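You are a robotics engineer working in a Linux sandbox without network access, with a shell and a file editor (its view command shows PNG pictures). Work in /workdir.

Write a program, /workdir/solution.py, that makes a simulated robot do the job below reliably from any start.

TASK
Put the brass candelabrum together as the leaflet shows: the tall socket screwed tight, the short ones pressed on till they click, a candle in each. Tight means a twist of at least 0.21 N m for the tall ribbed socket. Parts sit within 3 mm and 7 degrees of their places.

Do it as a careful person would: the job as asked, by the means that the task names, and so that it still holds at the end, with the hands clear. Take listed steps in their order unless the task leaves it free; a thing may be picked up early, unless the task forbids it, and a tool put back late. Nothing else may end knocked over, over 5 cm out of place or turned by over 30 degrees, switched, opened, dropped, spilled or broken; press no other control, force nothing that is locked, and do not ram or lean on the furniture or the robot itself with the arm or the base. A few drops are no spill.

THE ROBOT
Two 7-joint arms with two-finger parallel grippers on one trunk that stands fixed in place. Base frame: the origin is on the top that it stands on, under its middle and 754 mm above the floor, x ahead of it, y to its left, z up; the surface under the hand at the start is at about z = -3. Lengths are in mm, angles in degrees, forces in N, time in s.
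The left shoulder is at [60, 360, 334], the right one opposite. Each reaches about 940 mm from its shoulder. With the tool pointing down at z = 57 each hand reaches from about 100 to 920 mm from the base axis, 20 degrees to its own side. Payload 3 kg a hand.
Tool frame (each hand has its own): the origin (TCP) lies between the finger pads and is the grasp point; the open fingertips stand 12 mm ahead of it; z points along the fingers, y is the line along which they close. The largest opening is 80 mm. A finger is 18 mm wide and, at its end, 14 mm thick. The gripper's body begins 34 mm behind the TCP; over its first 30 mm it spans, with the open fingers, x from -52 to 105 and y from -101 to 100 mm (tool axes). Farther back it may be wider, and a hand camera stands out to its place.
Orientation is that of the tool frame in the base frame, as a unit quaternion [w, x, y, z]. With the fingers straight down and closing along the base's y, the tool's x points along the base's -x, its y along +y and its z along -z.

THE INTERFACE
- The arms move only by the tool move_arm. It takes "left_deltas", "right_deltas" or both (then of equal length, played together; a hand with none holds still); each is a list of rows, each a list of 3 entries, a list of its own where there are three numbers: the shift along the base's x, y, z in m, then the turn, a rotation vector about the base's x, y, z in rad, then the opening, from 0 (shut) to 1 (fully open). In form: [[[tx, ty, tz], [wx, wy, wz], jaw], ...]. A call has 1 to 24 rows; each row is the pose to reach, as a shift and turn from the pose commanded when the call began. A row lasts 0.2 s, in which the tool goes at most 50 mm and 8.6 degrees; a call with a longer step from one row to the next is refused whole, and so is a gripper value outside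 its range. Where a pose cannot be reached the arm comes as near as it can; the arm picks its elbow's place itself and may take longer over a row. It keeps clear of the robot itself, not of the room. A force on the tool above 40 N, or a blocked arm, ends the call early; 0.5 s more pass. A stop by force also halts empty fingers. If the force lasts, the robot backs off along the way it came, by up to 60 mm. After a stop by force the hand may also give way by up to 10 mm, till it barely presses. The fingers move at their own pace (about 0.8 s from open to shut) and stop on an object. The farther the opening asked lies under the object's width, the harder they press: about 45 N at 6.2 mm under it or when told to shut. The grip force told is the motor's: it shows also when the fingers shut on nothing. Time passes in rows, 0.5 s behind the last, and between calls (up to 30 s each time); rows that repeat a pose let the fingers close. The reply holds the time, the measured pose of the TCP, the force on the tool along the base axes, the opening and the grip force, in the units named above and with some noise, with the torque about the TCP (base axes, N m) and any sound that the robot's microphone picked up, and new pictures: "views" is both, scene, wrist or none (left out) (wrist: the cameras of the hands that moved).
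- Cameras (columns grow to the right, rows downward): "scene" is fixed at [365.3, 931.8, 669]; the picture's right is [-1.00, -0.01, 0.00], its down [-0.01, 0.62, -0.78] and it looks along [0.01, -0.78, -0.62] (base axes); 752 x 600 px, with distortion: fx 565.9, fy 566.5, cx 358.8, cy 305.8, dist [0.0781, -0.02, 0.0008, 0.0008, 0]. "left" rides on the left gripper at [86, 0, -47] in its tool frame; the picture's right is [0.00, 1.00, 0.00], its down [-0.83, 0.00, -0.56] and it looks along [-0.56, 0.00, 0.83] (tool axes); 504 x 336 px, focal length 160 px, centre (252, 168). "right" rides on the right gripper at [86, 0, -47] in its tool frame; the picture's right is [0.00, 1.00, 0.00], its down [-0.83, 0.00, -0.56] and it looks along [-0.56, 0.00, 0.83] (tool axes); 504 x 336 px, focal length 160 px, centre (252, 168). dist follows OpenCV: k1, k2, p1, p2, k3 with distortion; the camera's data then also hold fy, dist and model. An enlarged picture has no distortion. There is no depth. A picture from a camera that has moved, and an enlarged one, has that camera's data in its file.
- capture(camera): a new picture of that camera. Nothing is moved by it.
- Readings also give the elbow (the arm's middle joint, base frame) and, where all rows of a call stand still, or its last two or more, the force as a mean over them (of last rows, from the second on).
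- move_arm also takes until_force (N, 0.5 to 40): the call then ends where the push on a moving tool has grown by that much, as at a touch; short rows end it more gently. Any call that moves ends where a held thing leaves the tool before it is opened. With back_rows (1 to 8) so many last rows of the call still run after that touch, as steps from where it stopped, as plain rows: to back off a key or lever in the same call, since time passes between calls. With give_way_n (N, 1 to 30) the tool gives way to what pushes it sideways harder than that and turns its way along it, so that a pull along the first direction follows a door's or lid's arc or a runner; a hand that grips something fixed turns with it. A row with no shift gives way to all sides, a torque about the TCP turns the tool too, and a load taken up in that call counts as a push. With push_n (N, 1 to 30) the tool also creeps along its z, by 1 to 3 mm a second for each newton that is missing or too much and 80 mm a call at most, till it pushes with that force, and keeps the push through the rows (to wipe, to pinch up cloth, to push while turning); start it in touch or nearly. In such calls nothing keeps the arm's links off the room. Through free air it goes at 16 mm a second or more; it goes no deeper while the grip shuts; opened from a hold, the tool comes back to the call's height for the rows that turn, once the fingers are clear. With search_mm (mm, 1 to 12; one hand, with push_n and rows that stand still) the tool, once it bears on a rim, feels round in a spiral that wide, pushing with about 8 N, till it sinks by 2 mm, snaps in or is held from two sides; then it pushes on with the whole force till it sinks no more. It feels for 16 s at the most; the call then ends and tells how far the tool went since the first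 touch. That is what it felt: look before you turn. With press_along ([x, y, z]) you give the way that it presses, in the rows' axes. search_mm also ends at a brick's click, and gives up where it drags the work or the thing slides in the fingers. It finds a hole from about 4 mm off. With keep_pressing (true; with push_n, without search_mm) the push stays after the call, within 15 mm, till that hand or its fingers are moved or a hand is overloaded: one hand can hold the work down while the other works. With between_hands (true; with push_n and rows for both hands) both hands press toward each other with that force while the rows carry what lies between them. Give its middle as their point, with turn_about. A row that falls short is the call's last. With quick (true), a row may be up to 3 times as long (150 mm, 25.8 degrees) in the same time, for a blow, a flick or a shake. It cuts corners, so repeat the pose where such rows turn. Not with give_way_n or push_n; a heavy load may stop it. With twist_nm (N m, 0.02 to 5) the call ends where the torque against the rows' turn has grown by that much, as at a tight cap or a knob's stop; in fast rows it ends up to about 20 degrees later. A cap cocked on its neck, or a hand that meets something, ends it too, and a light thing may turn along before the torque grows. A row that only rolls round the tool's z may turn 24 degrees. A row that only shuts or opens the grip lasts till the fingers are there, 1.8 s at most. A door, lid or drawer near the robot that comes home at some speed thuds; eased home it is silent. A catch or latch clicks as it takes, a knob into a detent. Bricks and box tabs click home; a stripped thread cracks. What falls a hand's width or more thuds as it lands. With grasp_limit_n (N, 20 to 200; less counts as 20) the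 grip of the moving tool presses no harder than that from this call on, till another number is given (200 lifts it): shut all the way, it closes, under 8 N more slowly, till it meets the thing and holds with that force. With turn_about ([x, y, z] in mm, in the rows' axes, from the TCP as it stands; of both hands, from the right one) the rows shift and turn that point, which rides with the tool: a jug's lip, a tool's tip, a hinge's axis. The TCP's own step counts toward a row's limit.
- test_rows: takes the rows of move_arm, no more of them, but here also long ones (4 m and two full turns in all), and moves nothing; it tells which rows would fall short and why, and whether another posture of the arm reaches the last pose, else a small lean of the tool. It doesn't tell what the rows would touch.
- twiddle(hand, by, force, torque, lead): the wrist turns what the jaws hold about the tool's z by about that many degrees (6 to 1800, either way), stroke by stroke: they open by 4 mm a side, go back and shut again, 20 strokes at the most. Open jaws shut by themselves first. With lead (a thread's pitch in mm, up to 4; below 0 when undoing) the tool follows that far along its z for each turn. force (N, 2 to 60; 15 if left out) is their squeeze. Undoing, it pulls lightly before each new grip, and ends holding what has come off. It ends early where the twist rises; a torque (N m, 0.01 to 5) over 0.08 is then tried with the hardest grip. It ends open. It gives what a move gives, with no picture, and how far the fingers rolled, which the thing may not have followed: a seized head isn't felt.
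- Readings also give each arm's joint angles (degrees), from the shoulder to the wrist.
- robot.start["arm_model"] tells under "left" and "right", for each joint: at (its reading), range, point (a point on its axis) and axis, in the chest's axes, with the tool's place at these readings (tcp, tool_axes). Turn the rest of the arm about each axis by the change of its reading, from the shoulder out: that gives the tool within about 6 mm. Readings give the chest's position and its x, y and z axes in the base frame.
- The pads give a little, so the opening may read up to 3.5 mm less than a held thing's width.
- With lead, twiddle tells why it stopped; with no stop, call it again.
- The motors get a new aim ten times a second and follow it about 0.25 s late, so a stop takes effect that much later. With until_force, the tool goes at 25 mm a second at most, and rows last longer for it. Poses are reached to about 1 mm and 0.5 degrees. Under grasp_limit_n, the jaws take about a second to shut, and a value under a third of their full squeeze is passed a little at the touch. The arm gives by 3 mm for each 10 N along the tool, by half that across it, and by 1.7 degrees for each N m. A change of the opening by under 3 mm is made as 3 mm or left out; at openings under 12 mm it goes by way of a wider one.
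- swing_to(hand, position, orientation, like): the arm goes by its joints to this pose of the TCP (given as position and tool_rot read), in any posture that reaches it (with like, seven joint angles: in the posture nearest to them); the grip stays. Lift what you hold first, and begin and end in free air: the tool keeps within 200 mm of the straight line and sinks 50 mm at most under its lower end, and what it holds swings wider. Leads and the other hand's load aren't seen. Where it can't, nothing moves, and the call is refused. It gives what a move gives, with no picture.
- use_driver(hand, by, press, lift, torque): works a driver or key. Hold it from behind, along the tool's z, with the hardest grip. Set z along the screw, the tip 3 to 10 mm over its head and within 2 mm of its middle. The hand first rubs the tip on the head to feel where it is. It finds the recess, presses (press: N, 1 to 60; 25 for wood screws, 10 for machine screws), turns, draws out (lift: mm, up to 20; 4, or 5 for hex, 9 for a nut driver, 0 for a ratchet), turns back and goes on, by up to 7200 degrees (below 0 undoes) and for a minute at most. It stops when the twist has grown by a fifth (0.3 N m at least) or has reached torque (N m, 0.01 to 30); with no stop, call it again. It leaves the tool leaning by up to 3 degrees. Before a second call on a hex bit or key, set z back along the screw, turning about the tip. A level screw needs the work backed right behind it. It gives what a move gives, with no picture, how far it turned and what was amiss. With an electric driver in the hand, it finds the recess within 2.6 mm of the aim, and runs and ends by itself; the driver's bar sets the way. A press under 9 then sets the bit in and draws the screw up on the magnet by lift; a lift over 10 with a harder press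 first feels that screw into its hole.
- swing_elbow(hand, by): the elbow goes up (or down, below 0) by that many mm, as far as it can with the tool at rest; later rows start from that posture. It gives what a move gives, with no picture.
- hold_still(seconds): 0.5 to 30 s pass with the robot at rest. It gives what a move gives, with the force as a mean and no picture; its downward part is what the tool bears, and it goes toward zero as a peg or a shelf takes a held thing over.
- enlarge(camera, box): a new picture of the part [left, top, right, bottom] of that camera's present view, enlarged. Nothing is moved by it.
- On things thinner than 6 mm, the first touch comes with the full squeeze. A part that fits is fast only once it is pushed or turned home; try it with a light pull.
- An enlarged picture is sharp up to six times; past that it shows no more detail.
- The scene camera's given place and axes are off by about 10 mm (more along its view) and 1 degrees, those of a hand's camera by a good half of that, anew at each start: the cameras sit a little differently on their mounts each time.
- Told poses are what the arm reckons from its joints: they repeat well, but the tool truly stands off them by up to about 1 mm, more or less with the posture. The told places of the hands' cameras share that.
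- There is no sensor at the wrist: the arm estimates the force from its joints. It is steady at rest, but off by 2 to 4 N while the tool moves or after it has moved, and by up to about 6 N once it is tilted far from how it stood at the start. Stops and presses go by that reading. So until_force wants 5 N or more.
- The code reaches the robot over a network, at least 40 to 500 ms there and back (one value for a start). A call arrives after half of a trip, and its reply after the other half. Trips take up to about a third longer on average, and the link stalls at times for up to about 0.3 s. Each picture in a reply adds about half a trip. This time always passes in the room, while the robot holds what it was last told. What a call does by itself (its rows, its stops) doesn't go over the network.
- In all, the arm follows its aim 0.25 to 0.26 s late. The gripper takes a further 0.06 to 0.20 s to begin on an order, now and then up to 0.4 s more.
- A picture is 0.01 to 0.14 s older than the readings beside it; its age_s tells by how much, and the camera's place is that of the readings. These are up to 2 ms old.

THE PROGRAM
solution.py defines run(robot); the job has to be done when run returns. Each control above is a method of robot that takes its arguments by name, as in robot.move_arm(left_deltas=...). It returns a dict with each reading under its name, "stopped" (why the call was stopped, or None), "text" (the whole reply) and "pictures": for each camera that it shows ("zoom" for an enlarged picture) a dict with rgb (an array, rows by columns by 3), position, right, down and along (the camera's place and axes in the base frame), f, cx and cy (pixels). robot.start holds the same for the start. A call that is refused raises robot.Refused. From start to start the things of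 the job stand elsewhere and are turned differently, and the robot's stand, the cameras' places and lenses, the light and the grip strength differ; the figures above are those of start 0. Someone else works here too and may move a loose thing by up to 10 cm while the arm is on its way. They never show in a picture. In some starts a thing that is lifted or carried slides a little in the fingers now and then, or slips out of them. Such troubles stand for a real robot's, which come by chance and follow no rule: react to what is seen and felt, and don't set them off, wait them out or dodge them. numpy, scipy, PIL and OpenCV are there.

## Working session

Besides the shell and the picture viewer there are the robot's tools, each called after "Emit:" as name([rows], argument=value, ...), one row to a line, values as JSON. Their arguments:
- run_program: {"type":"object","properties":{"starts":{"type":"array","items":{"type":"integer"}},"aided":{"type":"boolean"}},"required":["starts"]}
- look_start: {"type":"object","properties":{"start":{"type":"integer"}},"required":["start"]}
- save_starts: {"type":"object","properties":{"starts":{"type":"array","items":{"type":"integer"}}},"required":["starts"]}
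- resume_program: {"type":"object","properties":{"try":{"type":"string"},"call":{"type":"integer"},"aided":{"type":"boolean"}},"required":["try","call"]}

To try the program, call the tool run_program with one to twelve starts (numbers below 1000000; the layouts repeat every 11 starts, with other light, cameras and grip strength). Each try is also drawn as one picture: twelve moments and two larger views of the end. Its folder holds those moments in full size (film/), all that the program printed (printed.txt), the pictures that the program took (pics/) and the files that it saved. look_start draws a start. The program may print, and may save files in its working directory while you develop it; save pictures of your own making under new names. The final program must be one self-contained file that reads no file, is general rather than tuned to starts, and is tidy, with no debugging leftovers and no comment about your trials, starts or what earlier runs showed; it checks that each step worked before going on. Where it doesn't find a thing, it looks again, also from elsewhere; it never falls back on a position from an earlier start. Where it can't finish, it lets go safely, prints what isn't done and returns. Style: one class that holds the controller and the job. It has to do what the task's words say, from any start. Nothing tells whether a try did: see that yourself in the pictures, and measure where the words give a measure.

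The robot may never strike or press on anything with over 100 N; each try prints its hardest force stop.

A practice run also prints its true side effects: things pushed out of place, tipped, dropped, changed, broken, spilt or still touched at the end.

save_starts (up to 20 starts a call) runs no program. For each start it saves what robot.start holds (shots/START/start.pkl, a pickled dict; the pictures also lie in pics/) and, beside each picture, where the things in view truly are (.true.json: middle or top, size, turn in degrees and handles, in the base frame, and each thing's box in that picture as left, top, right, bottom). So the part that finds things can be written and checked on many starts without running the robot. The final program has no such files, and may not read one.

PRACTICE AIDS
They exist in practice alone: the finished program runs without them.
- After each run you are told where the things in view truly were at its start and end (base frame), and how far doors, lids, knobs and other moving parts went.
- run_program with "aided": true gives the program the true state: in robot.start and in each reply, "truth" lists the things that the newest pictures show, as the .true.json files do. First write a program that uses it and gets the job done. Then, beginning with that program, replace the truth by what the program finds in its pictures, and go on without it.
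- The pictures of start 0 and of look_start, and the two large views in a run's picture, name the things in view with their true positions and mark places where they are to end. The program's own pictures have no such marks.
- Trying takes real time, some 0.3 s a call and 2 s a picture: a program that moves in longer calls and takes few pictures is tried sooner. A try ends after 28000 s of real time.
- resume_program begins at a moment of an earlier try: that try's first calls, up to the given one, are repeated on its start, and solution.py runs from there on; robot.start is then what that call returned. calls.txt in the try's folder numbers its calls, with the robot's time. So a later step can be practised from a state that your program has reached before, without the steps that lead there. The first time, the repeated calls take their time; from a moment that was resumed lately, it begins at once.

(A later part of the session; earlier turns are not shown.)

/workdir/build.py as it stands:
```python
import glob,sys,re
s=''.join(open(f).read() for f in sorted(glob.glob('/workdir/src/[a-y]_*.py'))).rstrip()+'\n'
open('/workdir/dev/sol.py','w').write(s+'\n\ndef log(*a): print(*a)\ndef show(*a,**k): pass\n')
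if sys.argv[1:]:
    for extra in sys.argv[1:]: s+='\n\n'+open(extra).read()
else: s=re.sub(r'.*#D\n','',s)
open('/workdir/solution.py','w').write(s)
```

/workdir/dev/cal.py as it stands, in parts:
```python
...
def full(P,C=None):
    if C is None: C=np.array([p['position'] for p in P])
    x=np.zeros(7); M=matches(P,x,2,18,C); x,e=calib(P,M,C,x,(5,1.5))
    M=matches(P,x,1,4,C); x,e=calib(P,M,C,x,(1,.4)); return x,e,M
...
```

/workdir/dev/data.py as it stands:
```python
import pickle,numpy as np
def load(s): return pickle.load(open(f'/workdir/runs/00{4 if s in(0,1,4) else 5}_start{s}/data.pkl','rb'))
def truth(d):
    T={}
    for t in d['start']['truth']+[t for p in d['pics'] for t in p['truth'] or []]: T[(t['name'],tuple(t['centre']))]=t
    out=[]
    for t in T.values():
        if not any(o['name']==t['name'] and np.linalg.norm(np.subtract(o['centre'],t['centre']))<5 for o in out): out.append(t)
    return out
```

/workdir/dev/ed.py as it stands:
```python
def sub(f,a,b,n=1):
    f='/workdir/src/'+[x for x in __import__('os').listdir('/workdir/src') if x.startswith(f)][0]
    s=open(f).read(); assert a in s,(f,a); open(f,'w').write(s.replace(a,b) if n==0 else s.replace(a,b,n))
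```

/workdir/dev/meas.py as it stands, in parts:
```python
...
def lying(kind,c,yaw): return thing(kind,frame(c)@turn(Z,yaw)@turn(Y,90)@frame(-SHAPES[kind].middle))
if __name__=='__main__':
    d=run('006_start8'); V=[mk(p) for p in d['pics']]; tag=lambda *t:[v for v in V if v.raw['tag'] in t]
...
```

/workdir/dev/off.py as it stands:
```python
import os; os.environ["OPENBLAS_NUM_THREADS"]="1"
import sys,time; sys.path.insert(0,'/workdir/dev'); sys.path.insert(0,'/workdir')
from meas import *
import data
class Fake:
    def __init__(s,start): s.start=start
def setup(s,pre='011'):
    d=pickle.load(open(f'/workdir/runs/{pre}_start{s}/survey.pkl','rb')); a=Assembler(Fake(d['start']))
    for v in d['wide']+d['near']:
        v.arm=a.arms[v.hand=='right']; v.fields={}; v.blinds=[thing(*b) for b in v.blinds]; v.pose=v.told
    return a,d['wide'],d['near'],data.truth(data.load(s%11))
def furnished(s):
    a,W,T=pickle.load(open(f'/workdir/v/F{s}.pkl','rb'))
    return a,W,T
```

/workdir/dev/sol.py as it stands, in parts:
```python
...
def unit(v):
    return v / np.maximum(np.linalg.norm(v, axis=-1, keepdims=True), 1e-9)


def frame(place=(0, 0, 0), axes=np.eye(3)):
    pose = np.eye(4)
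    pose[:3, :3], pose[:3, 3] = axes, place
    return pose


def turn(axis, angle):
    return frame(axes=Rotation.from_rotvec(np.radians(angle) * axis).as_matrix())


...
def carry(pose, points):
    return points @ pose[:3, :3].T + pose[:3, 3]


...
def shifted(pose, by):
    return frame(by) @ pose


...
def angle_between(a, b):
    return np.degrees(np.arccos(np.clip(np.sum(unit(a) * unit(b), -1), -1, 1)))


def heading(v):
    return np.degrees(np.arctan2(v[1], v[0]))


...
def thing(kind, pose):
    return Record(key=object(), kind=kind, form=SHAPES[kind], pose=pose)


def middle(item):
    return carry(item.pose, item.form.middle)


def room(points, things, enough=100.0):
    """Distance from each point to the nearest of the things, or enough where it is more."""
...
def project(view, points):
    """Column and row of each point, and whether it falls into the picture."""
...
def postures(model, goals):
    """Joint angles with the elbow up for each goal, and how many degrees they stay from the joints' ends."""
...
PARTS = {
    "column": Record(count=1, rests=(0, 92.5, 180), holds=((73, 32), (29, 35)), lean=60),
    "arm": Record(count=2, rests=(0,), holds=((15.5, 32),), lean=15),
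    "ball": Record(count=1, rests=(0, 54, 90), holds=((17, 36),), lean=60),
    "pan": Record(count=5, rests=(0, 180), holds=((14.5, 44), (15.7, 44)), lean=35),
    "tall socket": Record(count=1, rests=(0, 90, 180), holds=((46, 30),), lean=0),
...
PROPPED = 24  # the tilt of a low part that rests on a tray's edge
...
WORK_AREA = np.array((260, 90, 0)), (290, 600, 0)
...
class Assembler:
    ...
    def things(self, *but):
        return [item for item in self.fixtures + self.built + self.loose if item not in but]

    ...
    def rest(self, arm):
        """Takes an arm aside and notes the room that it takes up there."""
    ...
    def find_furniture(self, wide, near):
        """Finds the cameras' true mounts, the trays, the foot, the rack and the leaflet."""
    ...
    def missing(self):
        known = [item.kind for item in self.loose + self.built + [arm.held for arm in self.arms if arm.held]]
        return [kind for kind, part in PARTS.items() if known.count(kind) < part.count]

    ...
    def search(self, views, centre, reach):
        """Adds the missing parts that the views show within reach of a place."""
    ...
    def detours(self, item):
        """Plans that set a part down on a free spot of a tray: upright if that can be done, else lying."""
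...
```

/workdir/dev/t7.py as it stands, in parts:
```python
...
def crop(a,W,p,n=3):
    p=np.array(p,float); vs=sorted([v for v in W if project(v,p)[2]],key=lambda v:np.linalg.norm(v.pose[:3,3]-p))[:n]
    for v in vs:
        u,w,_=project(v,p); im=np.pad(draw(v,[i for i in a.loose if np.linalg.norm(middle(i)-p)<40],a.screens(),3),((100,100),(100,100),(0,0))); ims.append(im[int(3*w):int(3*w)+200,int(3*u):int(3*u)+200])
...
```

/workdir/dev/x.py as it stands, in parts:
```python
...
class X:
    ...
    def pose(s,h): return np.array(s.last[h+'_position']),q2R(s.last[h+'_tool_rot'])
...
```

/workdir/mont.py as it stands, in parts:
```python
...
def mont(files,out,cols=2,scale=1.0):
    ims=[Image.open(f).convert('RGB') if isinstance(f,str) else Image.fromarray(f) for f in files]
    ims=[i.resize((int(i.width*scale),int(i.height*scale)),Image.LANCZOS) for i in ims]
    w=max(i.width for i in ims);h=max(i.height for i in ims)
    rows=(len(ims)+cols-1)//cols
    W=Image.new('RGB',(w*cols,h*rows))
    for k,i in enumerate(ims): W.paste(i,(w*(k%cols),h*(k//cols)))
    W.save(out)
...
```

View /workdir/v/a.png

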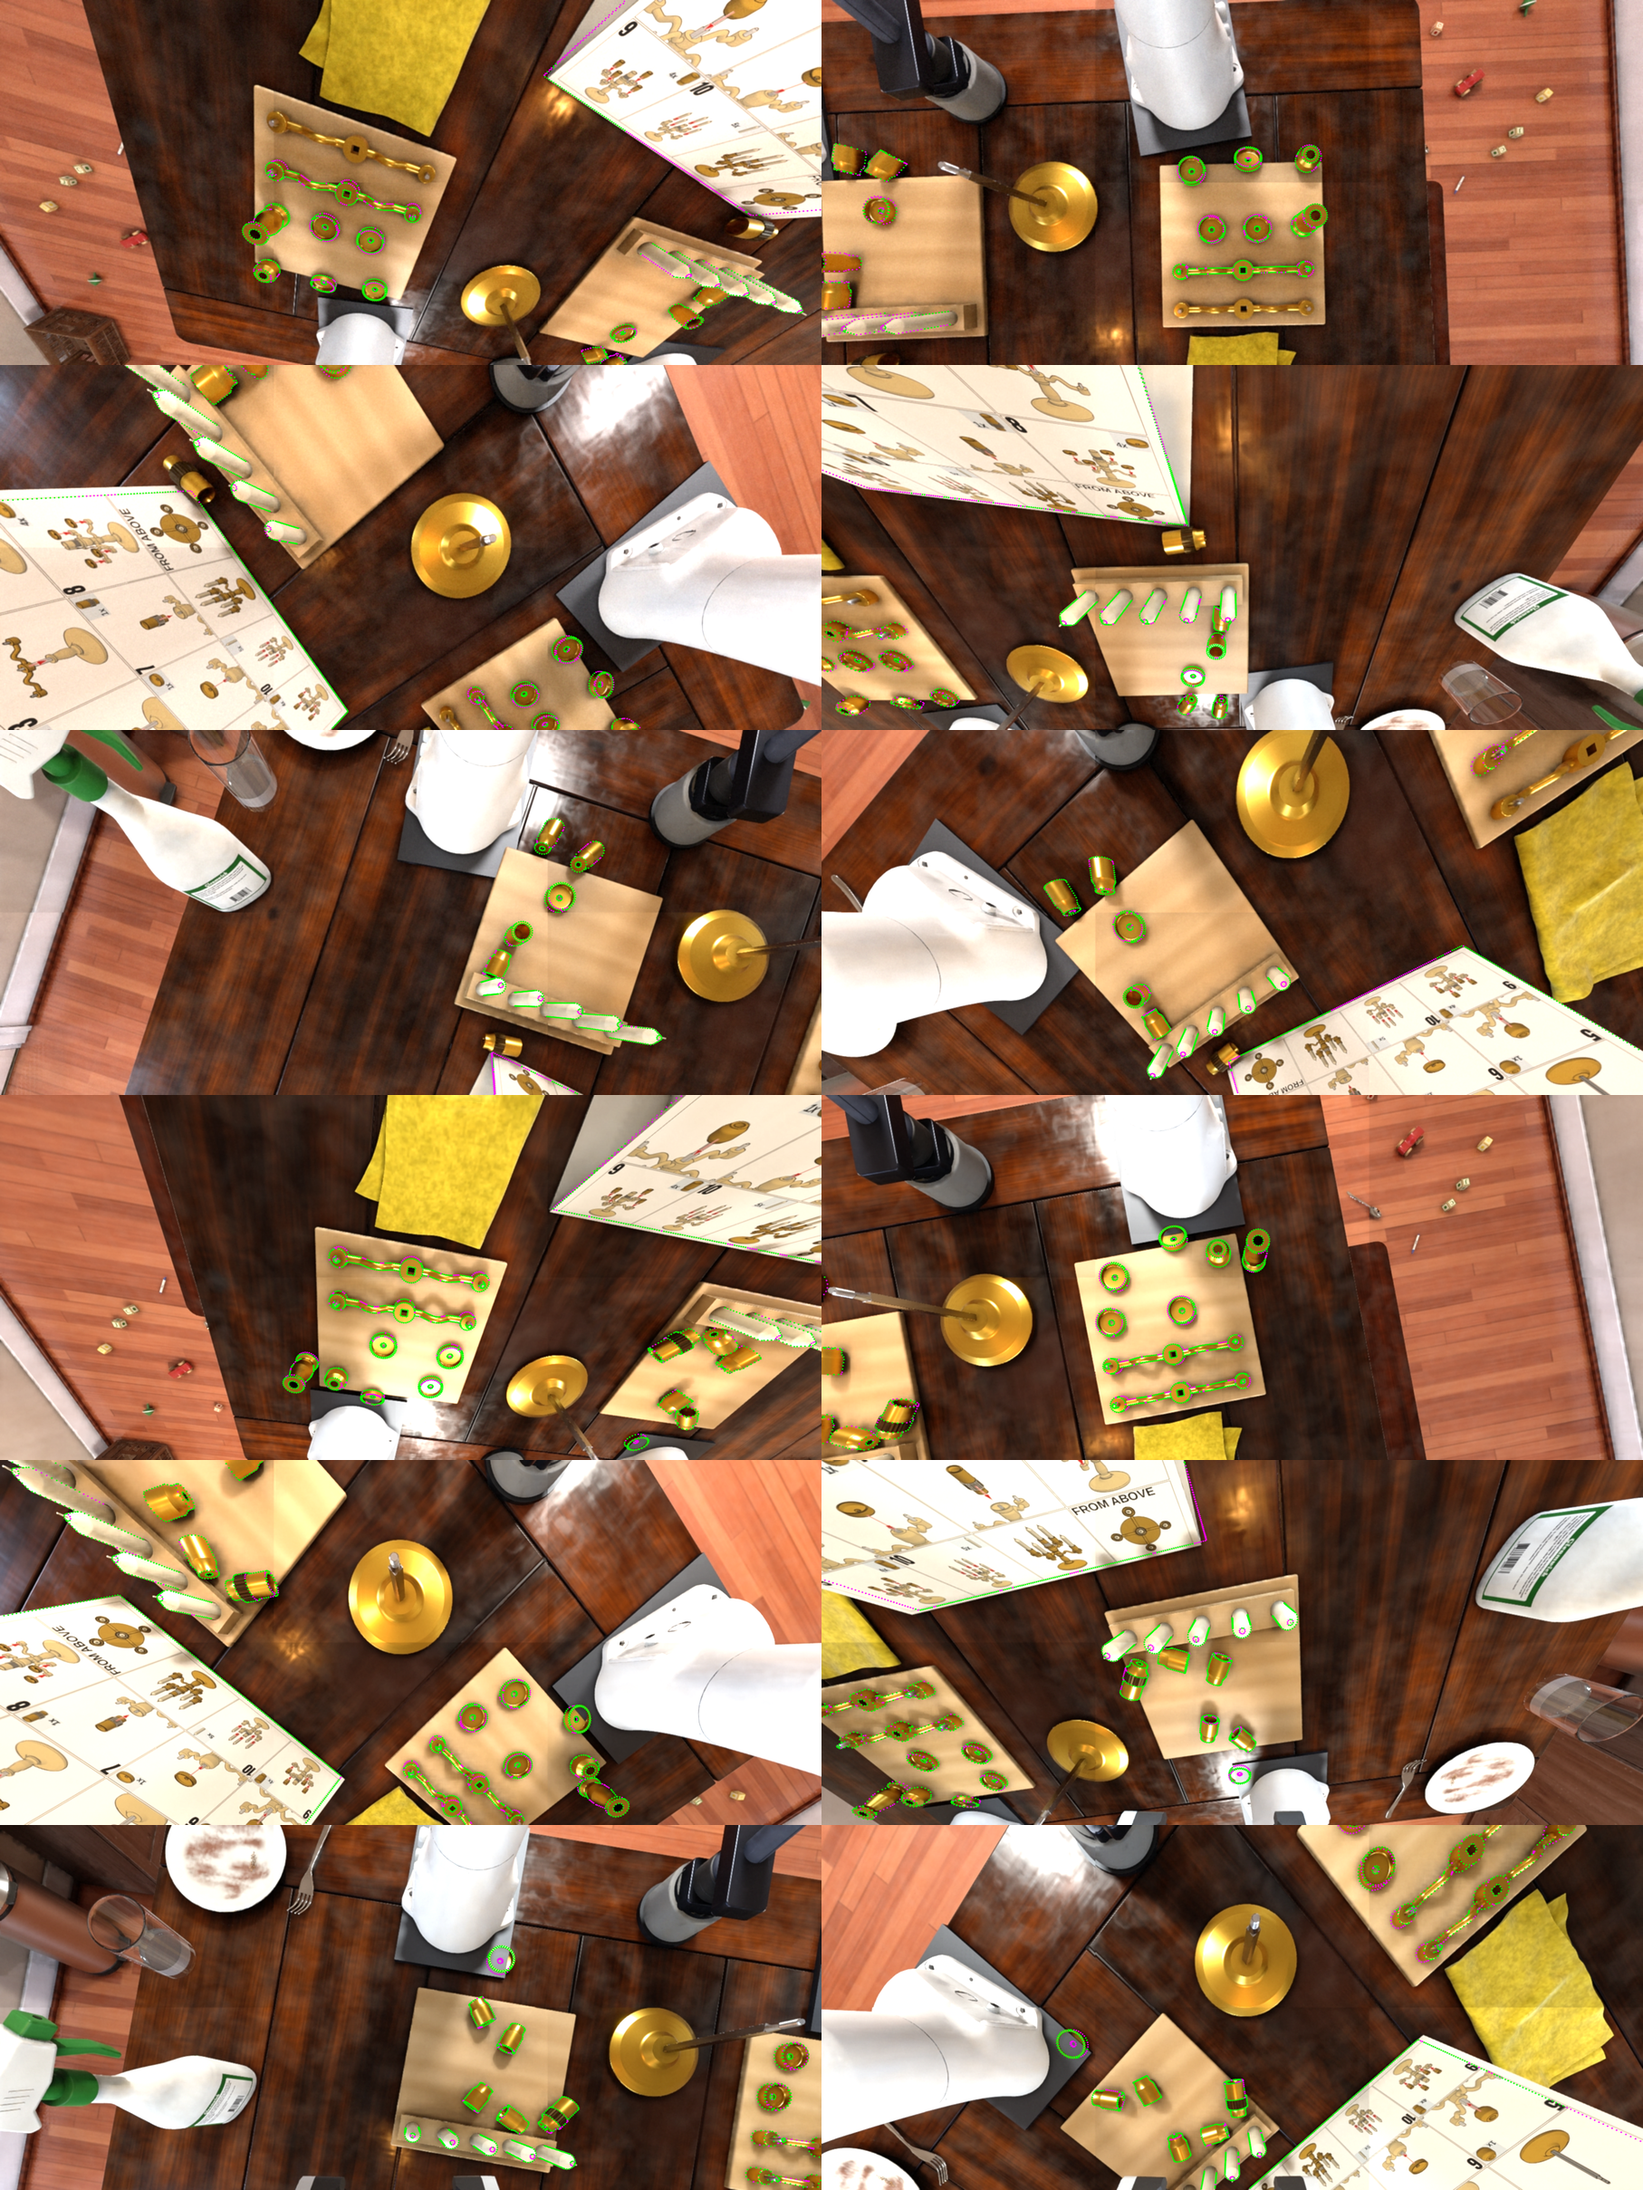

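```bash
cd /workdir && python3 - <<'E'
import sys; sys.path.insert(0,'dev')
from ed import sub
sub('i_','(PROPPED,) * (kind in ("ball", "pan"))','(PROPPED,) * (kind in ("ball", "pan") and len(heights) > 1)')
E
cat > dev/t6.py <<'E'
from off import *
sol.log=lambda*a:0
for s in map(int,sys.argv[1:]):
    a,W,N,T=setup(s); t=time.time(); a.find_furniture(W,N); a.search(W,*WORK_AREA)
    P=[(x,min(a.loose,key=lambda i:np.linalg.norm(middle(i)-x['centre']))) for x in T if 'foot' not in x['name']]
    err=[np.linalg.norm(middle(i)-x['centre']) for x,i in P]
    print(s,'%.0fs'%(time.time()-t),'missing',a.missing(),'maxerr %.1f'%max(err),'scores',np.sort([i.score for i in a.loose if i.kind!='candle'])[:4],[(i.kind[:5],round(angle_between(i.pose[:3,2],Z)),x['tilt']) for x,i in P if abs(angle_between(i.pose[:3,2],Z)-x['tilt'])>1.5])
    for v in W: v.fields={}
    pickle.dump((a,W,T),open(f'/workdir/v/F{s}.pkl','wb'))
E
python3 build.py dev/dbg.py && (python3 dev/t6.py 0 1 2 3 4 5 > v/o1.txt & python3 dev/t6.py 6 7 8 9 10 > v/o2.txt; wait; cat v/o1.txt v/o2.txt)
```

```text
0 29s missing [] maxerr 1.2 scores [0.59 0.61 0.61 0.61] []
1 34s missing [] maxerr 1.2 scores [0.55 0.55 0.55 0.57] []
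2 32s missing [] maxerr 2.8 scores [0.58 0.59 0.6  0.61] []
3 34s missing [] maxerr 1.2 scores [0.56 0.59 0.61 0.61] []
4 29s missing [] maxerr 1.7 scores [0.63 0.64 0.64 0.64] []
5 41s missing [] maxerr 1.3 scores [0.6  0.61 0.62 0.63] []
6 32s missing [] maxerr 1.5 scores [0.55 0.59 0.6  0.62] []
7 37s missing [] maxerr 2.2 scores [0.58 0.6  0.61 0.64] []
8 38s missing [] maxerr 2.2 scores [0.59 0.61 0.61 0.62] [('pan', 18, 24)]
9 31s missing [] maxerr 1.5 scores [0.57 0.59 0.6  0.6 ] []
10 32s missing [] maxerr 1.6 scores [0.52 0.52 0.54 0.56] []
```

```bash
cd /workdir && cat > dev/t9.py <<'E'
from off import *
sol.log=lambda*a:0
def d(p): return '%s %.0f t%.0f w%d l%.0f'%(p.arm.name[0],p.cost,angle_between(p.tool[:3,2],-Z),p.width,angle_between(p.tool[:3,2],-p.item.pose[:3,2]))
for s in map(int,sys.argv[1:]):
    a,W,T=furnished(s); t=time.time(); out=[]
    for arm in a.arms:
        arm.joints=postures(arm.model,arm.rest[None])[0][0]; arm.pose=arm.rest
    def add(kind,base,offset,depth):
        pose=base.pose@offset
        targets = [shifted(pose, short * Z) for short in range(0, 60, 5) if short < max(depth - 35, 1)]
        o=kind[:5]+':'
        for k in range(4):
            items=[i for i in a.loose if i.kind==kind]
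            plans=sorted([p for i in items for p in a.plans(i,targets,PARTS[kind].lean)[:6]],key=lambda p:p.cost)
            if plans: o+=d(plans[0]); it=plans[0].item; break
            p=next((p for i in items for p in a.detours(i)),None)
            if not p: o+='NONE %s'%[middle(i).round().tolist() for i in items]; it=items[0]; break
            o+='['+d(p)+' >%.0f]'%angle_between(p.target[:3,2],Z); p.item.pose=p.target; it=p.item
        out.append(o); a.loose.remove(it); it.pose=pose; a.built.append(it); return it
    B=[add(k,a.foot,frame(h*Z)@turn(Z,y),175-h) for k,h,y in (("column", 30, 0), ("arm", 100, 0), ("arm", 116, 90), ("ball", 132, 0), ("pan", 162, 0), ("tall socket", 165, 0))]
    for b in B[1:3]:
        for x in (-100,100): add('pan',b,frame((x,0,16)),13.5)
    S=[add('short socket',b,frame((x,0,19)),10.5) for b in B[1:3] for x in (-100,100)]
    for b in S: add('candle',b,frame(18*Z),22)
    add('candle',B[5],frame(34*Z),22)
    print(s,'%.0fs'%(time.time()-t),' | '.join(out),flush=True)
E
(python3 dev/t9.py 0 1 2 3 4 5 > v/o1.txt 2>&1 & python3 dev/t9.py 6 7 8 9 10 > v/o2.txt 2>&1; wait; cat v/o1.txt v/o2.txt)
```

```text
0 33s colum:l 5 t25 w32 l25 | arm:r 6 t0 w32 l0 | arm:l 6 t0 w32 l0 | ball:l 7 t25 w36 l25 | pan:r 5 t0 w44 l0 | tall :NONE [[316.0, -151.0, 23.0]] | pan:r 7 t15 w44 l15 | pan:r 7 t15 w44 l15 | pan:r 8 t15 w44 l15 | pan:l 10 t35 w44 l35 | short:[l 20 t0 w40 l90 >90][l 20 t0 w40 l90 >90][l 20 t0 w40 l90 >90][l 20 t0 w40 l90 >90] | short:[l 20 t0 w40 l90 >90][l 20 t0 w40 l90 >90][l 19 t0 w40 l90 >90][l 19 t0 w40 l90 >90] | short:[r 19 t30 w30 l60 >0]l 3 t0 w30 l0 | short:NONE [[297.0, -298.0, 22.0]] | candl:r 3 t0 w21 l0 | candl:l 2 t0 w21 l0 | candl:l 2 t0 w21 l0 | candl:l 3 t0 w21 l0 | candl:l 2 t0 w21 l0
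1 33s colum:l 6 t25 w32 l25 | arm:r 7 t15 w32 l15 | arm:r 7 t15 w32 l15 | ball:l 9 t35 w36 l35 | pan:r 7 t15 w44 l15 | tall :NONE [[423.0, -234.0, 12.0]] | pan:[r 14 t15 w44 l15 >0][r 12 t0 w44 l0 >0][r 12 t0 w44 l0 >0][r 12 t0 w44 l0 >0] | pan:l 8 t15 w44 l15 | pan:r 10 t25 w44 l25 | pan:[l 22 t42 w44 l60 >0]r 6 t0 w44 l0 | short:[l 5 t15 w30 l15 >0][l 28 t34 w30 l135 >90][l 13 t55 w30 l35 >0][r 4 t0 w30 l0 >0] | short:l 3 t0 w30 l0 | short:NONE [[301.0, -263.0, 21.0], [84.0, -217.0, 11.0]] | short:NONE [[84.0, -217.0, 11.0]] | candl:r 5 t25 w21 l25 | candl:l 3 t0 w21 l0 | candl:l 4 t15 w21 l15 | candl:r 4 t15 w21 l15 | candl:l 4 t15 w21 l15
2 49s colum:r 6 t25 w32 l25 | arm:r 6 t0 w32 l0 | arm:r 8 t15 w32 l15 | ball:[l 17 t15 w36 l75 >90]l 10 t55 w36 l35 | pan:r 6 t0 w44 l0 | tall :[r 13 t45 w30 l45 >0]r 3 t0 w30 l0 | pan:[r 17 t25 w44 l25 >0][r 12 t0 w44 l0 >0][r 12 t0 w44 l0 >0][r 12 t0 w44 l0 >0] | pan:r 7 t15 w44 l15 | pan:l 8 t15 w44 l15 | pan:NONE [[286.0, 237.0, 8.0]] | short:[l 23 t15 w30 l105 >90][r 15 t30 w30 l60 >0][r 4 t0 w30 l0 >0][r 3 t0 w30 l0 >0] | short:[l 20 t0 w40 l90 >90][r 19 t0 w40 l90 >90][r 19 t0 w40 l90 >90][r 19 t0 w40 l90 >90] | short:[l 19 t0 w40 l90 >90][l 16 t30 w30 l60 >0]l 4 t0 w30 l0 | short:[l 19 t0 w40 l90 >90][l 19 t0 w40 l90 >90][l 19 t0 w40 l90 >90][l 19 t0 w40 l90 >90] | candl:r 5 t25 w21 l25 | candl:l 3 t0 w21 l0 | candl:l 3 t0 w21 l0 | candl:r 4 t15 w21 l15 | candl:l 4 t0 w21 l0
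3 29s colum:l 7 t25 w32 l25 | arm:r 7 t15 w32 l15 | arm:r 7 t15 w32 l15 | ball:l 10 t35 w36 l35 | pan:r 6 t15 w44 l15 | tall :NONE [[346.0, -65.0, 19.0]] | pan:r 7 t15 w44 l15 | pan:l 7 t15 w44 l15 | pan:r 8 t15 w44 l15 | pan:r 9 t25 w44 l25 | short:[l 19 t0 w40 l90 >90][l 19 t0 w40 l90 >90][l 19 t0 w40 l90 >90][l 19 t0 w40 l90 >90] | short:[l 17 t30 w30 l60 >0]l 3 t0 w30 l0 | short:[l 21 t15 w40 l90 >90][l 16 t30 w30 l60 >0]l 3 t0 w30 l0 | short:NONE [[136.0, -221.0, 7.0]] | candl:r 4 t15 w21 l15 | candl:r 2 t0 w21 l0 | candl:l 2 t0 w21 l0 | candl:r 3 t0 w21 l0 | candl:l 3 t0 w21 l0
4 42s colum:r 7 t25 w32 l25 | arm:r 6 t0 w32 l0 | arm:r 6 t0 w32 l0 | ball:r 7 t25 w36 l25 | pan:r 6 t0 w44 l0 | tall :[r 15 t15 w30 l90 >90][r 15 t15 w30 l75 >90][r 15 t15 w30 l75 >90][r 15 t15 w30 l75 >90] | pan:[r 13 t15 w44 l15 >0][r 12 t0 w44 l0 >0][r 11 t0 w44 l0 >0][r 11 t0 w44 l0 >0] | pan:r 7 t15 w44 l15 | pan:l 10 t25 w44 l25 | pan:NONE [[164.0, 330.0, 5.0]] | short:[l 19 t0 w40 l90 >90][l 19 t0 w40 l90 >90][l 19 t0 w40 l90 >90][l 19 t0 w40 l90 >90] | short:[r 21 t30 w30 l60 >0]l 3 t0 w30 l0 | short:NONE [[365.0, -275.0, 18.0], [392.0, -214.0, 18.0]] | short:NONE [[392.0, -214.0, 18.0]] | candl:r 5 t25 w21 l25 | candl:l 2 t0 w21 l0 | candl:l 3 t0 w21 l0 | candl:r 3 t0 w21 l0 | candl:r 4 t15 w21 l15
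5 32s colum:l 6 t25 w32 l25 | arm:r 5 t0 w32 l0 | arm:l 6 t0 w32 l0 | ball:l 11 t45 w36 l45 | pan:r 6 t0 w44 l0 | tall :[l 16 t0 w30 l90 >90][l 10 t55 w30 l35 >0]r 2 t0 w30 l0 | pan:r 7 t15 w44 l15 | pan:l 6 t0 w44 l0 | pan:r 8 t15 w44 l15 | pan:l 9 t35 w44 l35 | short:[l 20 t0 w40 l90 >90][l 20 t0 w40 l90 >90][l 20 t0 w40 l90 >90][l 20 t0 w40 l90 >90] | short:[l 23 t45 w30 l45 >90][l 15 t30 w30 l60 >0]r 2 t0 w30 l0 | short:[l 20 t0 w40 l90 >90][l 20 t0 w40 l90 >90][l 20 t0 w40 l90 >90][l 20 t0 w40 l90 >90] | short:NONE [[260.0, -278.0, 22.0]] | candl:r 3 t0 w21 l0 | candl:l 2 t0 w21 l0 | candl:l 2 t0 w21 l0 | candl:l 3 t0 w21 l0 | candl:l 3 t15 w21 l15
6 49s colum:l 12 t52 w32 l52 | arm:r 7 t0 w32 l0 | arm:r 8 t15 w32 l15 | ball:l 10 t35 w36 l35 | pan:r 7 t15 w44 l15 | tall :[r 17 t15 w30 l75 >90][r 15 t15 w30 l75 >90][r 15 t15 w30 l75 >90][r 15 t15 w30 l75 >90] | pan:[r 15 t25 w44 l25 >0][r 12 t0 w44 l0 >0][r 12 t0 w44 l0 >0][r 12 t0 w44 l0 >0] | pan:l 8 t0 w44 l0 | pan:r 8 t15 w44 l15 | pan:r 9 t25 w44 l25 | short:[l 21 t30 w40 l90 >90][l 17 t30 w30 l60 >0][r 3 t0 w30 l0 >0][r 3 t0 w30 l0 >0] | short:[l 20 t15 w40 l90 >90][l 20 t0 w40 l90 >90][l 20 t0 w40 l90 >90][l 20 t0 w40 l90 >90] | short:[r 18 t30 w30 l60 >0]l 5 t0 w30 l0 | short:[r 33 t45 w30 l135 >90][l 19 t0 w40 l90 >90][l 19 t0 w40 l90 >90][l 19 t0 w40 l90 >90] | candl:r 5 t25 w21 l25 | candl:l 3 t0 w21 l0 | candl:l 4 t15 w21 l15 | candl:r 3 t0 w21 l0 | candl:r 4 t15 w21 l15
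7 29s colum:l 8 t35 w32 l35 | arm:r 6 t0 w32 l0 | arm:r 8 t15 w32 l15 | ball:l 14 t42 w36 l52 | pan:r 7 t15 w44 l15 | tall :[l 19 t15 w56 l90 >90][l 11 t45 w30 l45 >0]r 2 t0 w30 l0 | pan:[l 21 t52 w44 l52 >0]l 12 t15 w44 l15 | pan:l 12 t35 w44 l35 | pan:r 14 t18 w44 l35 | pan:[l 22 t52 w44 l52 >0]r 7 t15 w44 l15 | short:[l 3 t0 w30 l0 >0][l 3 t0 w30 l0 >0][l 3 t0 w30 l0 >0][l 3 t0 w30 l0 >0] | short:[l 17 t45 w30 l45 >0]r 2 t0 w30 l0 | short:[l 20 t15 w40 l90 >90][l 20 t0 w40 l90 >90][l 20 t0 w40 l90 >90][l 20 t0 w40 l90 >90] | short:NONE [[311.0, -230.0, 18.0]] | candl:r 5 t25 w21 l25 | candl:r 3 t0 w21 l0 | candl:l 3 t0 w21 l0 | candl:r 4 t15 w21 l15 | candl:l 4 t15 w21 l15
8 27s colum:l 7 t25 w32 l25 | arm:r 7 t15 w32 l15 | arm:l 9 t15 w32 l15 | ball:l 9 t35 w36 l35 | pan:r 7 t15 w44 l15 | tall :[l 18 t15 w56 l90 >90][l 16 t15 w30 l75 >90][r 13 t30 w30 l60 >0]r 2 t0 w30 l0 | pan:[l 19 t52 w44 l52 >0]r 8 t15 w44 l15 | pan:l 10 t25 w44 l25 | pan:l 10 t35 w44 l35 | pan:r 11 t50 w44 l35 | short:[l 21 t15 w30 l75 >90][r 15 t30 w30 l60 >0][r 4 t0 w30 l0 >0][r 4 t0 w30 l0 >0] | short:[r 23 t15 w30 l90 >90][r 15 t30 w30 l60 >0]r 3 t0 w30 l0 | short:NONE [[309.0, -72.0, 23.0], [308.0, -223.0, 23.0]] | short:NONE [[308.0, -223.0, 23.0]] | candl:r 4 t25 w21 l25 | candl:l 2 t0 w21 l0 | candl:l 3 t0 w21 l0 | candl:r 3 t0 w21 l0 | candl:l 3 t0 w21 l0
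9 27s colum:l 5 t25 w32 l25 | arm:l 7 t0 w32 l0 | arm:r 7 t15 w32 l15 | ball:l 13 t36 w36 l60 | pan:r 6 t0 w44 l0 | tall :[r 17 t15 w56 l90 >90][l 11 t55 w30 l35 >0]r 2 t0 w30 l0 | pan:r 7 t15 w44 l15 | pan:l 6 t0 w44 l0 | pan:r 8 t15 w44 l15 | pan:r 10 t25 w44 l25 | short:[l 20 t15 w40 l90 >90][l 18 t30 w30 l60 >0]r 5 t0 w30 l0 | short:[r 24 t30 w40 l90 >90][l 19 t45 w30 l45 >0]l 3 t0 w30 l0 | short:NONE [[60.0, -232.0, 13.0], [321.0, -87.0, 22.0]] | short:NONE [[321.0, -87.0, 22.0]] | candl:r 2 t0 w21 l0 | candl:l 2 t0 w21 l0 | candl:l 2 t0 w21 l0 | candl:r 3 t0 w21 l0 | candl:l 2 t0 w21 l0
10 24s colum:[l 16 t17 w35 l75 >90]l 12 t30 w35 l60 | arm:r 7 t15 w32 l15 | arm:r 7 t15 w32 l15 | ball:l 9 t25 w36 l25 | pan:r 6 t0 w44 l0 | tall :[r 21 t45 w56 l90 >90][r 11 t45 w30 l45 >0]r 2 t0 w30 l0 | pan:r 9 t15 w44 l15 | pan:r 8 t25 w44 l25 | pan:l 10 t35 w44 l35 | pan:l 13 t35 w44 l35 | short:[l 25 t15 w30 l105 >90][l 12 t55 w30 l35 >0][r 3 t0 w30 l0 >0][r 3 t0 w30 l0 >0] | short:[r 20 t30 w30 l60 >0]r 3 t0 w30 l0 | short:[l 22 t0 w40 l90 >90][l 15 t30 w30 l60 >0]r 3 t0 w30 l0 | short:NONE [[13.0, -171.0, 13.0]] | candl:r 5 t25 w21 l25 | candl:l 3 t0 w21 l0 | candl:l 3 t0 w21 l0 | candl:r 4 t15 w21 l15 | candl:l 4 t15 w21 l15
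```

```bash
cd /workdir && cat > dev/top.py <<'E'
from off import *
def top(a,x0=-40,x1=520,y0=-420,y1=260,tools=()):
    xs,ys=np.arange(x1,x0,-1.6),np.arange(y1,y0,-1.6); g=np.stack(np.meshgrid(xs,ys,[0.],indexing='ij'),-1)[:,:,0]; im=np.full(g.shape,255,np.uint8); z0=a.foot.pose[2,3]
    for z,c in ((5,(235,225,200)),(14,(220,160,0)),(24,(220,160,0)),(32,(170,170,170)),(60,(0,0,200)),(108,(200,0,0)),(124,(200,0,0)),(180,(0,0,0))):
        g[...,2]=z0+z; im[room(g,[t for t in a.things() if t.kind!='clutter' and (z!=32 or t.kind=='rack')],1)<0.1]=c
    for i in a.loose:
        p=carry(i.pose,i.form.height*Z); cv2.circle(im,(int((y1-p[1])/1.6),int((x1-p[0])/1.6)),2,(0,150,0),-1)
    im[0]=0; im[:,0]=0
    return im
if __name__=='__main__':
    ims=[]
    for s in range(11):
        a,W,T=furnished(s); a.built+=[thing('arm',a.foot.pose@frame(h*Z)@turn(Z,y)) for h,y in((100,0),(116,90))]; im=top(a); cv2.putText(im,str(s),(5,20),0,.7,(255,0,255),2); ims.append(im); print(s,a.foot.pose[:3,3].round(),round(heading(a.foot.pose[:3,0])),[x for x in T if 'foot' in x['name']][0].get('turn'),end='; ')
    mont.mont(ims,'/workdir/v/a.png',4)
E
python3 dev/top.py
```

```text
0 [378. 104.  -3.] -19 None; 1 [218. 102.  -5.] -33 None; 2 [234.  93.  -5.] -24 None; 3 [297. 114.  -8.] 21 None; 4 [240.   6.  -7.] -3 None; 5 [365.  78.  -3.] -24 None; 6 [230. 119.  -6.] -29 None; 7 [250. 139.  -7.] 25 None; 8 [262. 109.  -2.] -19 None; 9 [379. 152.  -3.] -2 None; 10 [262. 119.  -2.] -17 None; 
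```

View /workdir/v/a.png

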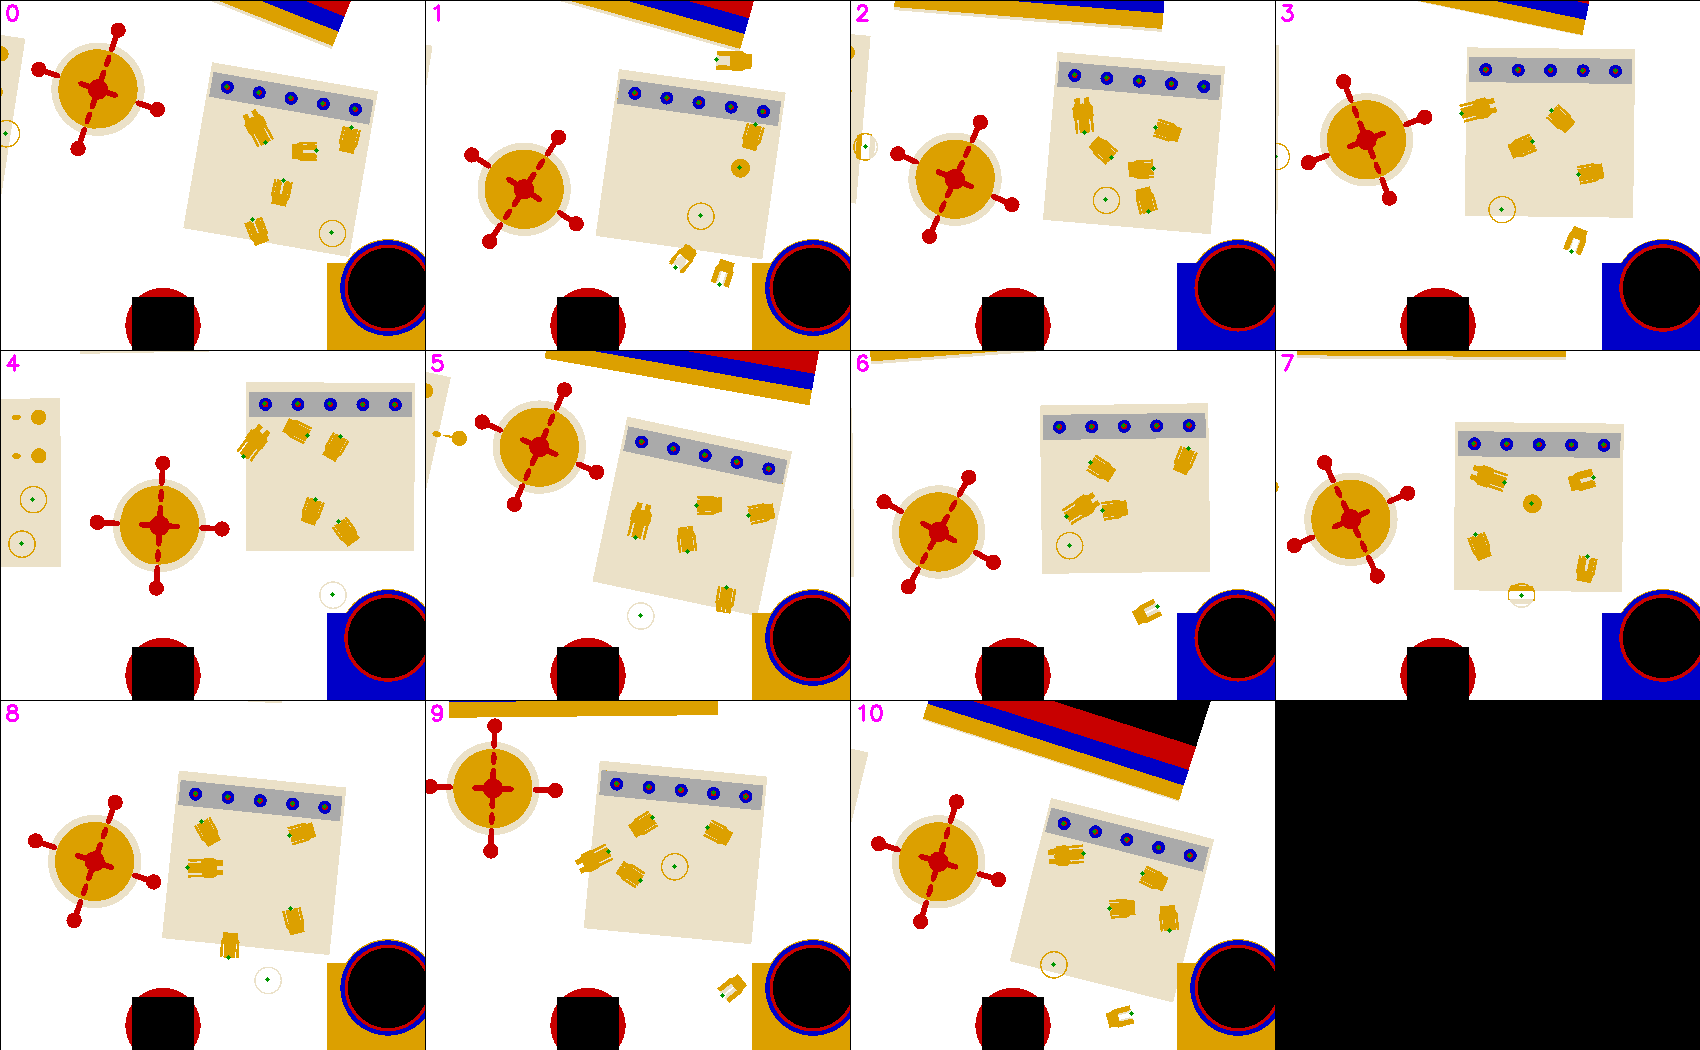

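```bash
cd /workdir && cat > dev/t8.py <<'E'
from off import *
ims=[]
a,W,T=furnished(8)
for v in W:
    u,w,ok=project(v,np.array([0,0,100.]))
    if not ok and not (0<u<1512 and -100<w<800): continue
    im=np.clip((v.rgb/255.)**.55*255,0,255).astype(np.uint8)
    for z in (100,150,200,250,300):
        P=np.array([(45,-50,z),(45,50,z),(-60,50,z),(-60,-50,z)],float); uu,vv,_=project(v,P); cv2.polylines(im,[np.c_[uu,vv].astype(np.int32)],True,(0,255,0) if z%100 else (255,0,0),1)
    im=np.pad(im,((400,400),(400,400),(0,0))); u,w=int(u)+400,int(w)+400; ims.append(im[w-300:w+150,u-250:u+250])
from PIL import Image
ims.append(np.array(Image.open('/workdir/shots/8/pics/000_scene.png').convert('RGB').crop((440,0,752,330)).resize((425,450))))
mont.mont(ims,'/workdir/v/a.png',3)
E
ls shots/8/pics; python3 dev/t8.py; ls runs/011_start8 runs/011_start8/film
```

```text
000_left.json
000_left.png
000_left.true.json
000_right.json
000_right.png
000_right.true.json
000_scene.json
000_scene.png
000_scene.true.json
runs/011_start8:
calls.txt
film
film.png
log.txt
pics
printed.txt
solution.py
survey.pkl

runs/011_start8/film:
00_0s.png
01_7s.png
02_13s.png
03_13s.png
04_20s.png
05_25s.png
06_30s.png
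07_37s.png
08_45s.png
09_45s.png
10_50s.png
11_51s.png
```

View /workdir/v/a.png

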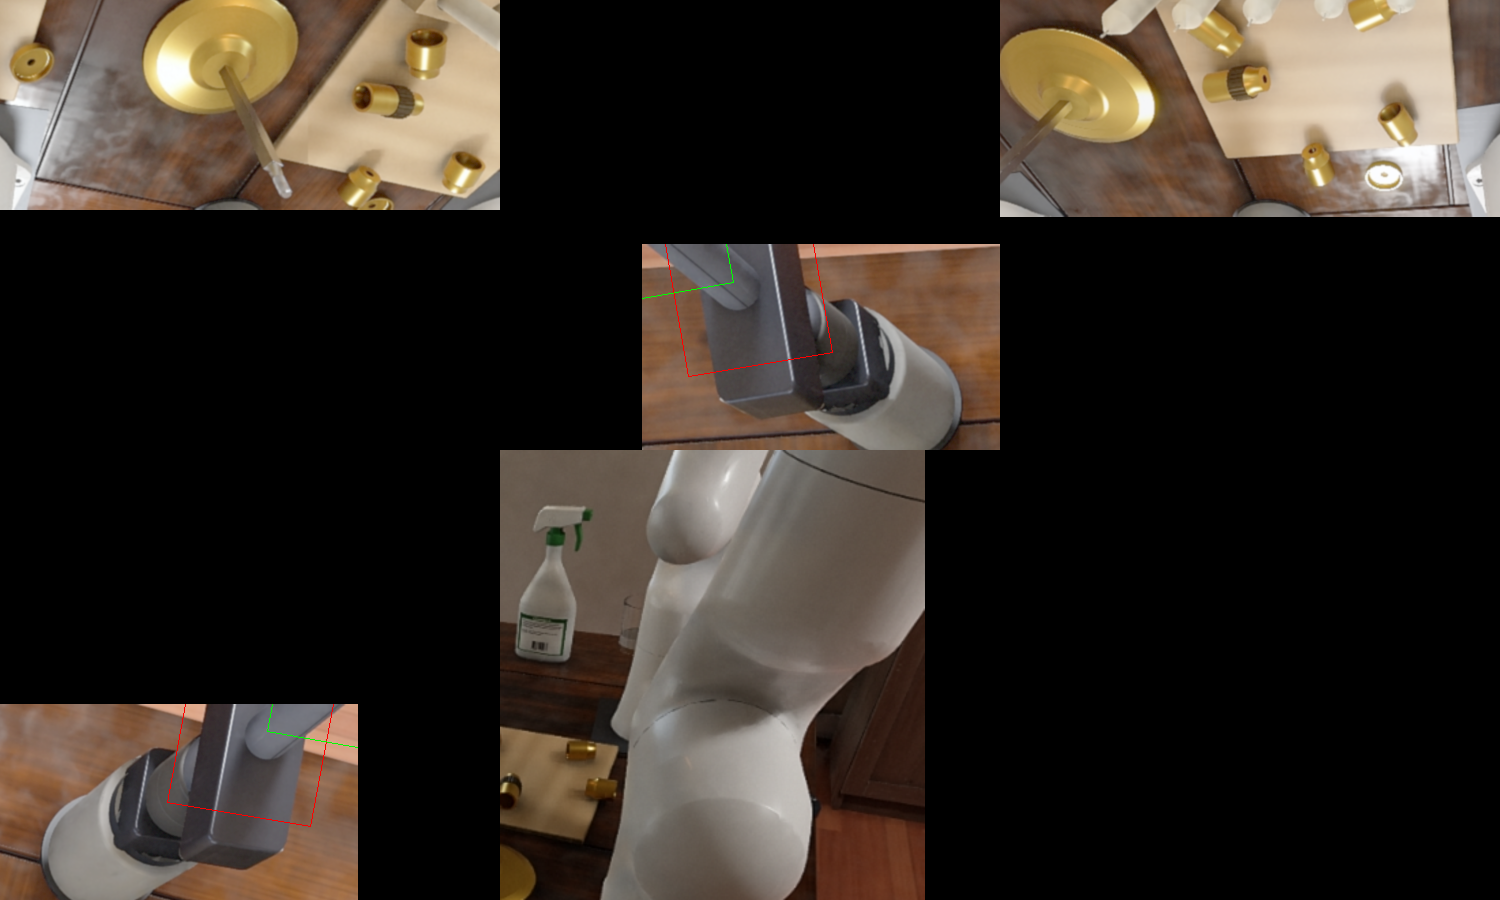

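```bash
cd /workdir && cat > dev/t7.py <<'E'
from off import *
a,W,T=furnished(8)
V=[]
for v in W:
    u,w,ok=project(v,np.array([0,0,100.]))
    if not ok and not (0<u<1512 and -100<w<800): continue
    V.append((v,int(u)-250,int(w)-300))
def ray(k,p):
    v,u0,w0=V[k]; u=p[0]-500*(k%3)+u0; w=p[1]-450*(k//3)+w0
    return v.pose[:3,3],unit(v.pose[:3,:3]@np.array([(u+.5-v.cx)/v.f,(w+.5-v.cy)/v.f,1]))
def tri(p,q):
    R=[ray(1,p),ray(3,q)]; A=sum(np.eye(3)-np.outer(d,d) for o,d in R); x=np.linalg.solve(A,sum((np.eye(3)-np.outer(d,d))@o for o,d in R)); return x,np.linalg.norm(np.cross(x-R[0][0],R[0][1]))
print(tri((720,400),(213,841)),tri((790,389),(283,850)),tri((742,297),(262,747)),tri((686,245),(312,705)),tri((858,383),(113,835)))
for k,ps in((1,[(665,245),(708,245),(722,303),(757,290)]),(3,[(292,705),(333,705)])):
    for p in ps:
        o,d=ray(k,p); print(np.cross(unit(d*(1,1,0)),o*(1,1,0))[2])
E
python3 dev/t7.py; python3 - <<'E'
import sys; sys.path.insert(0,'/workdir'); import mont
from PIL import Image; import numpy as np
mont.mont([np.clip((np.array(Image.open(f'/workdir/shots/{s}/pics/000_{c}.png').convert('RGB').crop(b))/255.)**.55*255,0,255).astype(np.uint8) for s,c,b in((8,'left',(0,0,300,200)),(8,'right',(204,0,504,200)),(10,'scene',(452,0,752,330)),(5,'scene',(452,0,752,330)))],'/workdir/v/a.png',4)
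E
```

```text
(array([ 72.01, -22.29, 107.19]), np.float64(0.486558659827714)) (array([ 71.37,  24.59, 107.33]), np.float64(0.38141436336499085)) (array([  2.49,   1.09, 105.24]), np.float64(0.04322053112711798)) (array([ -4.92,   1.77, 128.89]), np.float64(2.2762204847514327)) (array([ -2.48, -10.69,  21.43]), np.float64(2.0500784021033382))
1.7686445141785612
-13.861387510192458
11.985196659564508
-8.915928671824929
8.644117460989776
-6.231697409743333
```

View /workdir/v/a.png

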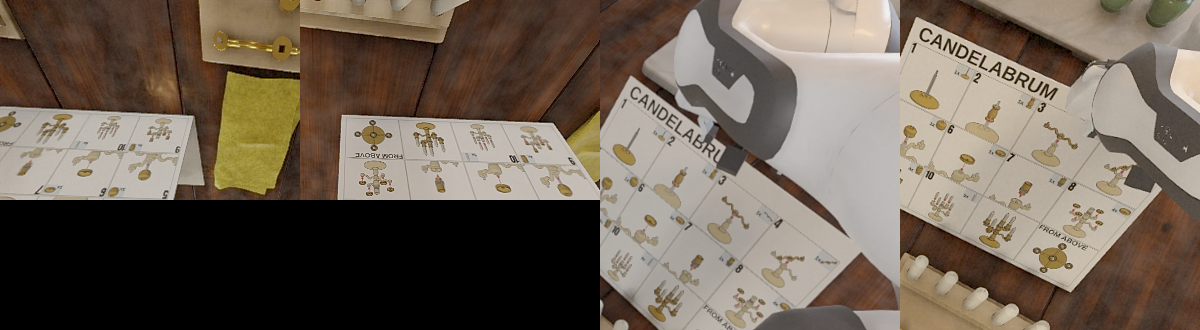

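```bash
cd /workdir && python3 - <<'E'
import sys,json; sys.path.insert(0,'/workdir'); import mont
from PIL import Image; import numpy as np, cv2
ims=[]
for s in range(11):
    j=json.load(open(f'shots/{s}/pics/000_scene.json')); 
    A=np.array([j[k] for k in('right','down','along')]); 
    P=(np.array([(0,0,z) for z in (0,100,200,300,400)])-j['position'])@A.T; uv=P[:,:2]/P[:,2:]*j.get('f',j.get('fx'))+(j['cx'],j['cy'])
    print(s,np.round(j['position']),uv[[0,3]].round().tolist())
    if 0<uv[2,0]<752 and 0<uv[2,1]<600:
        im=np.clip((np.array(Image.open(f'shots/{s}/pics/000_scene.png').convert('RGB'))/255.)**.55*255,0,255).astype(np.uint8)
        for p in uv: cv2.circle(im,tuple(p.astype(int).tolist()),2,(255,0,0),-1)
        im=np.pad(im,((200,200),(200,200),(0,0))); u,v=uv[2].astype(int)+200; ims.append(im[v-170:v+170,u-110:u+110])
mont.mont(ims,'v/a.png',6)
E
```

```text
0 [365. 932. 669.] [[544.0, 278.0], [580.0, 134.0]]
1 [ 95. 764. 797.] [[566.0, 314.0], [624.0, 183.0]]
2 [  70.   -3. 1058.] [[348.0, 515.0], [343.0, 534.0]]
3 [ 38. 784. 788.] [[526.0, 308.0], [570.0, 187.0]]
4 [ 125. -688.  719.] [[78.0, 414.0], [1.0, 225.0]]
5 [  21.   15. 1061.] [[364.0, 479.0], [366.0, 485.0]]
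6 [ -24.   43. 1078.] [[390.0, 536.0], [401.0, 530.0]]
7 [  13.  -72. 1009.] [[310.0, 509.0], [289.0, 501.0]]
8 [130. 889. 621.] [[574.0, 311.0], [620.0, 149.0]]
9 [  52.   14. 1071.] [[358.0, 499.0], [358.0, 514.0]]
10 [-139. -200.  949.] [[295.0, 476.0], [271.0, 410.0]]
```

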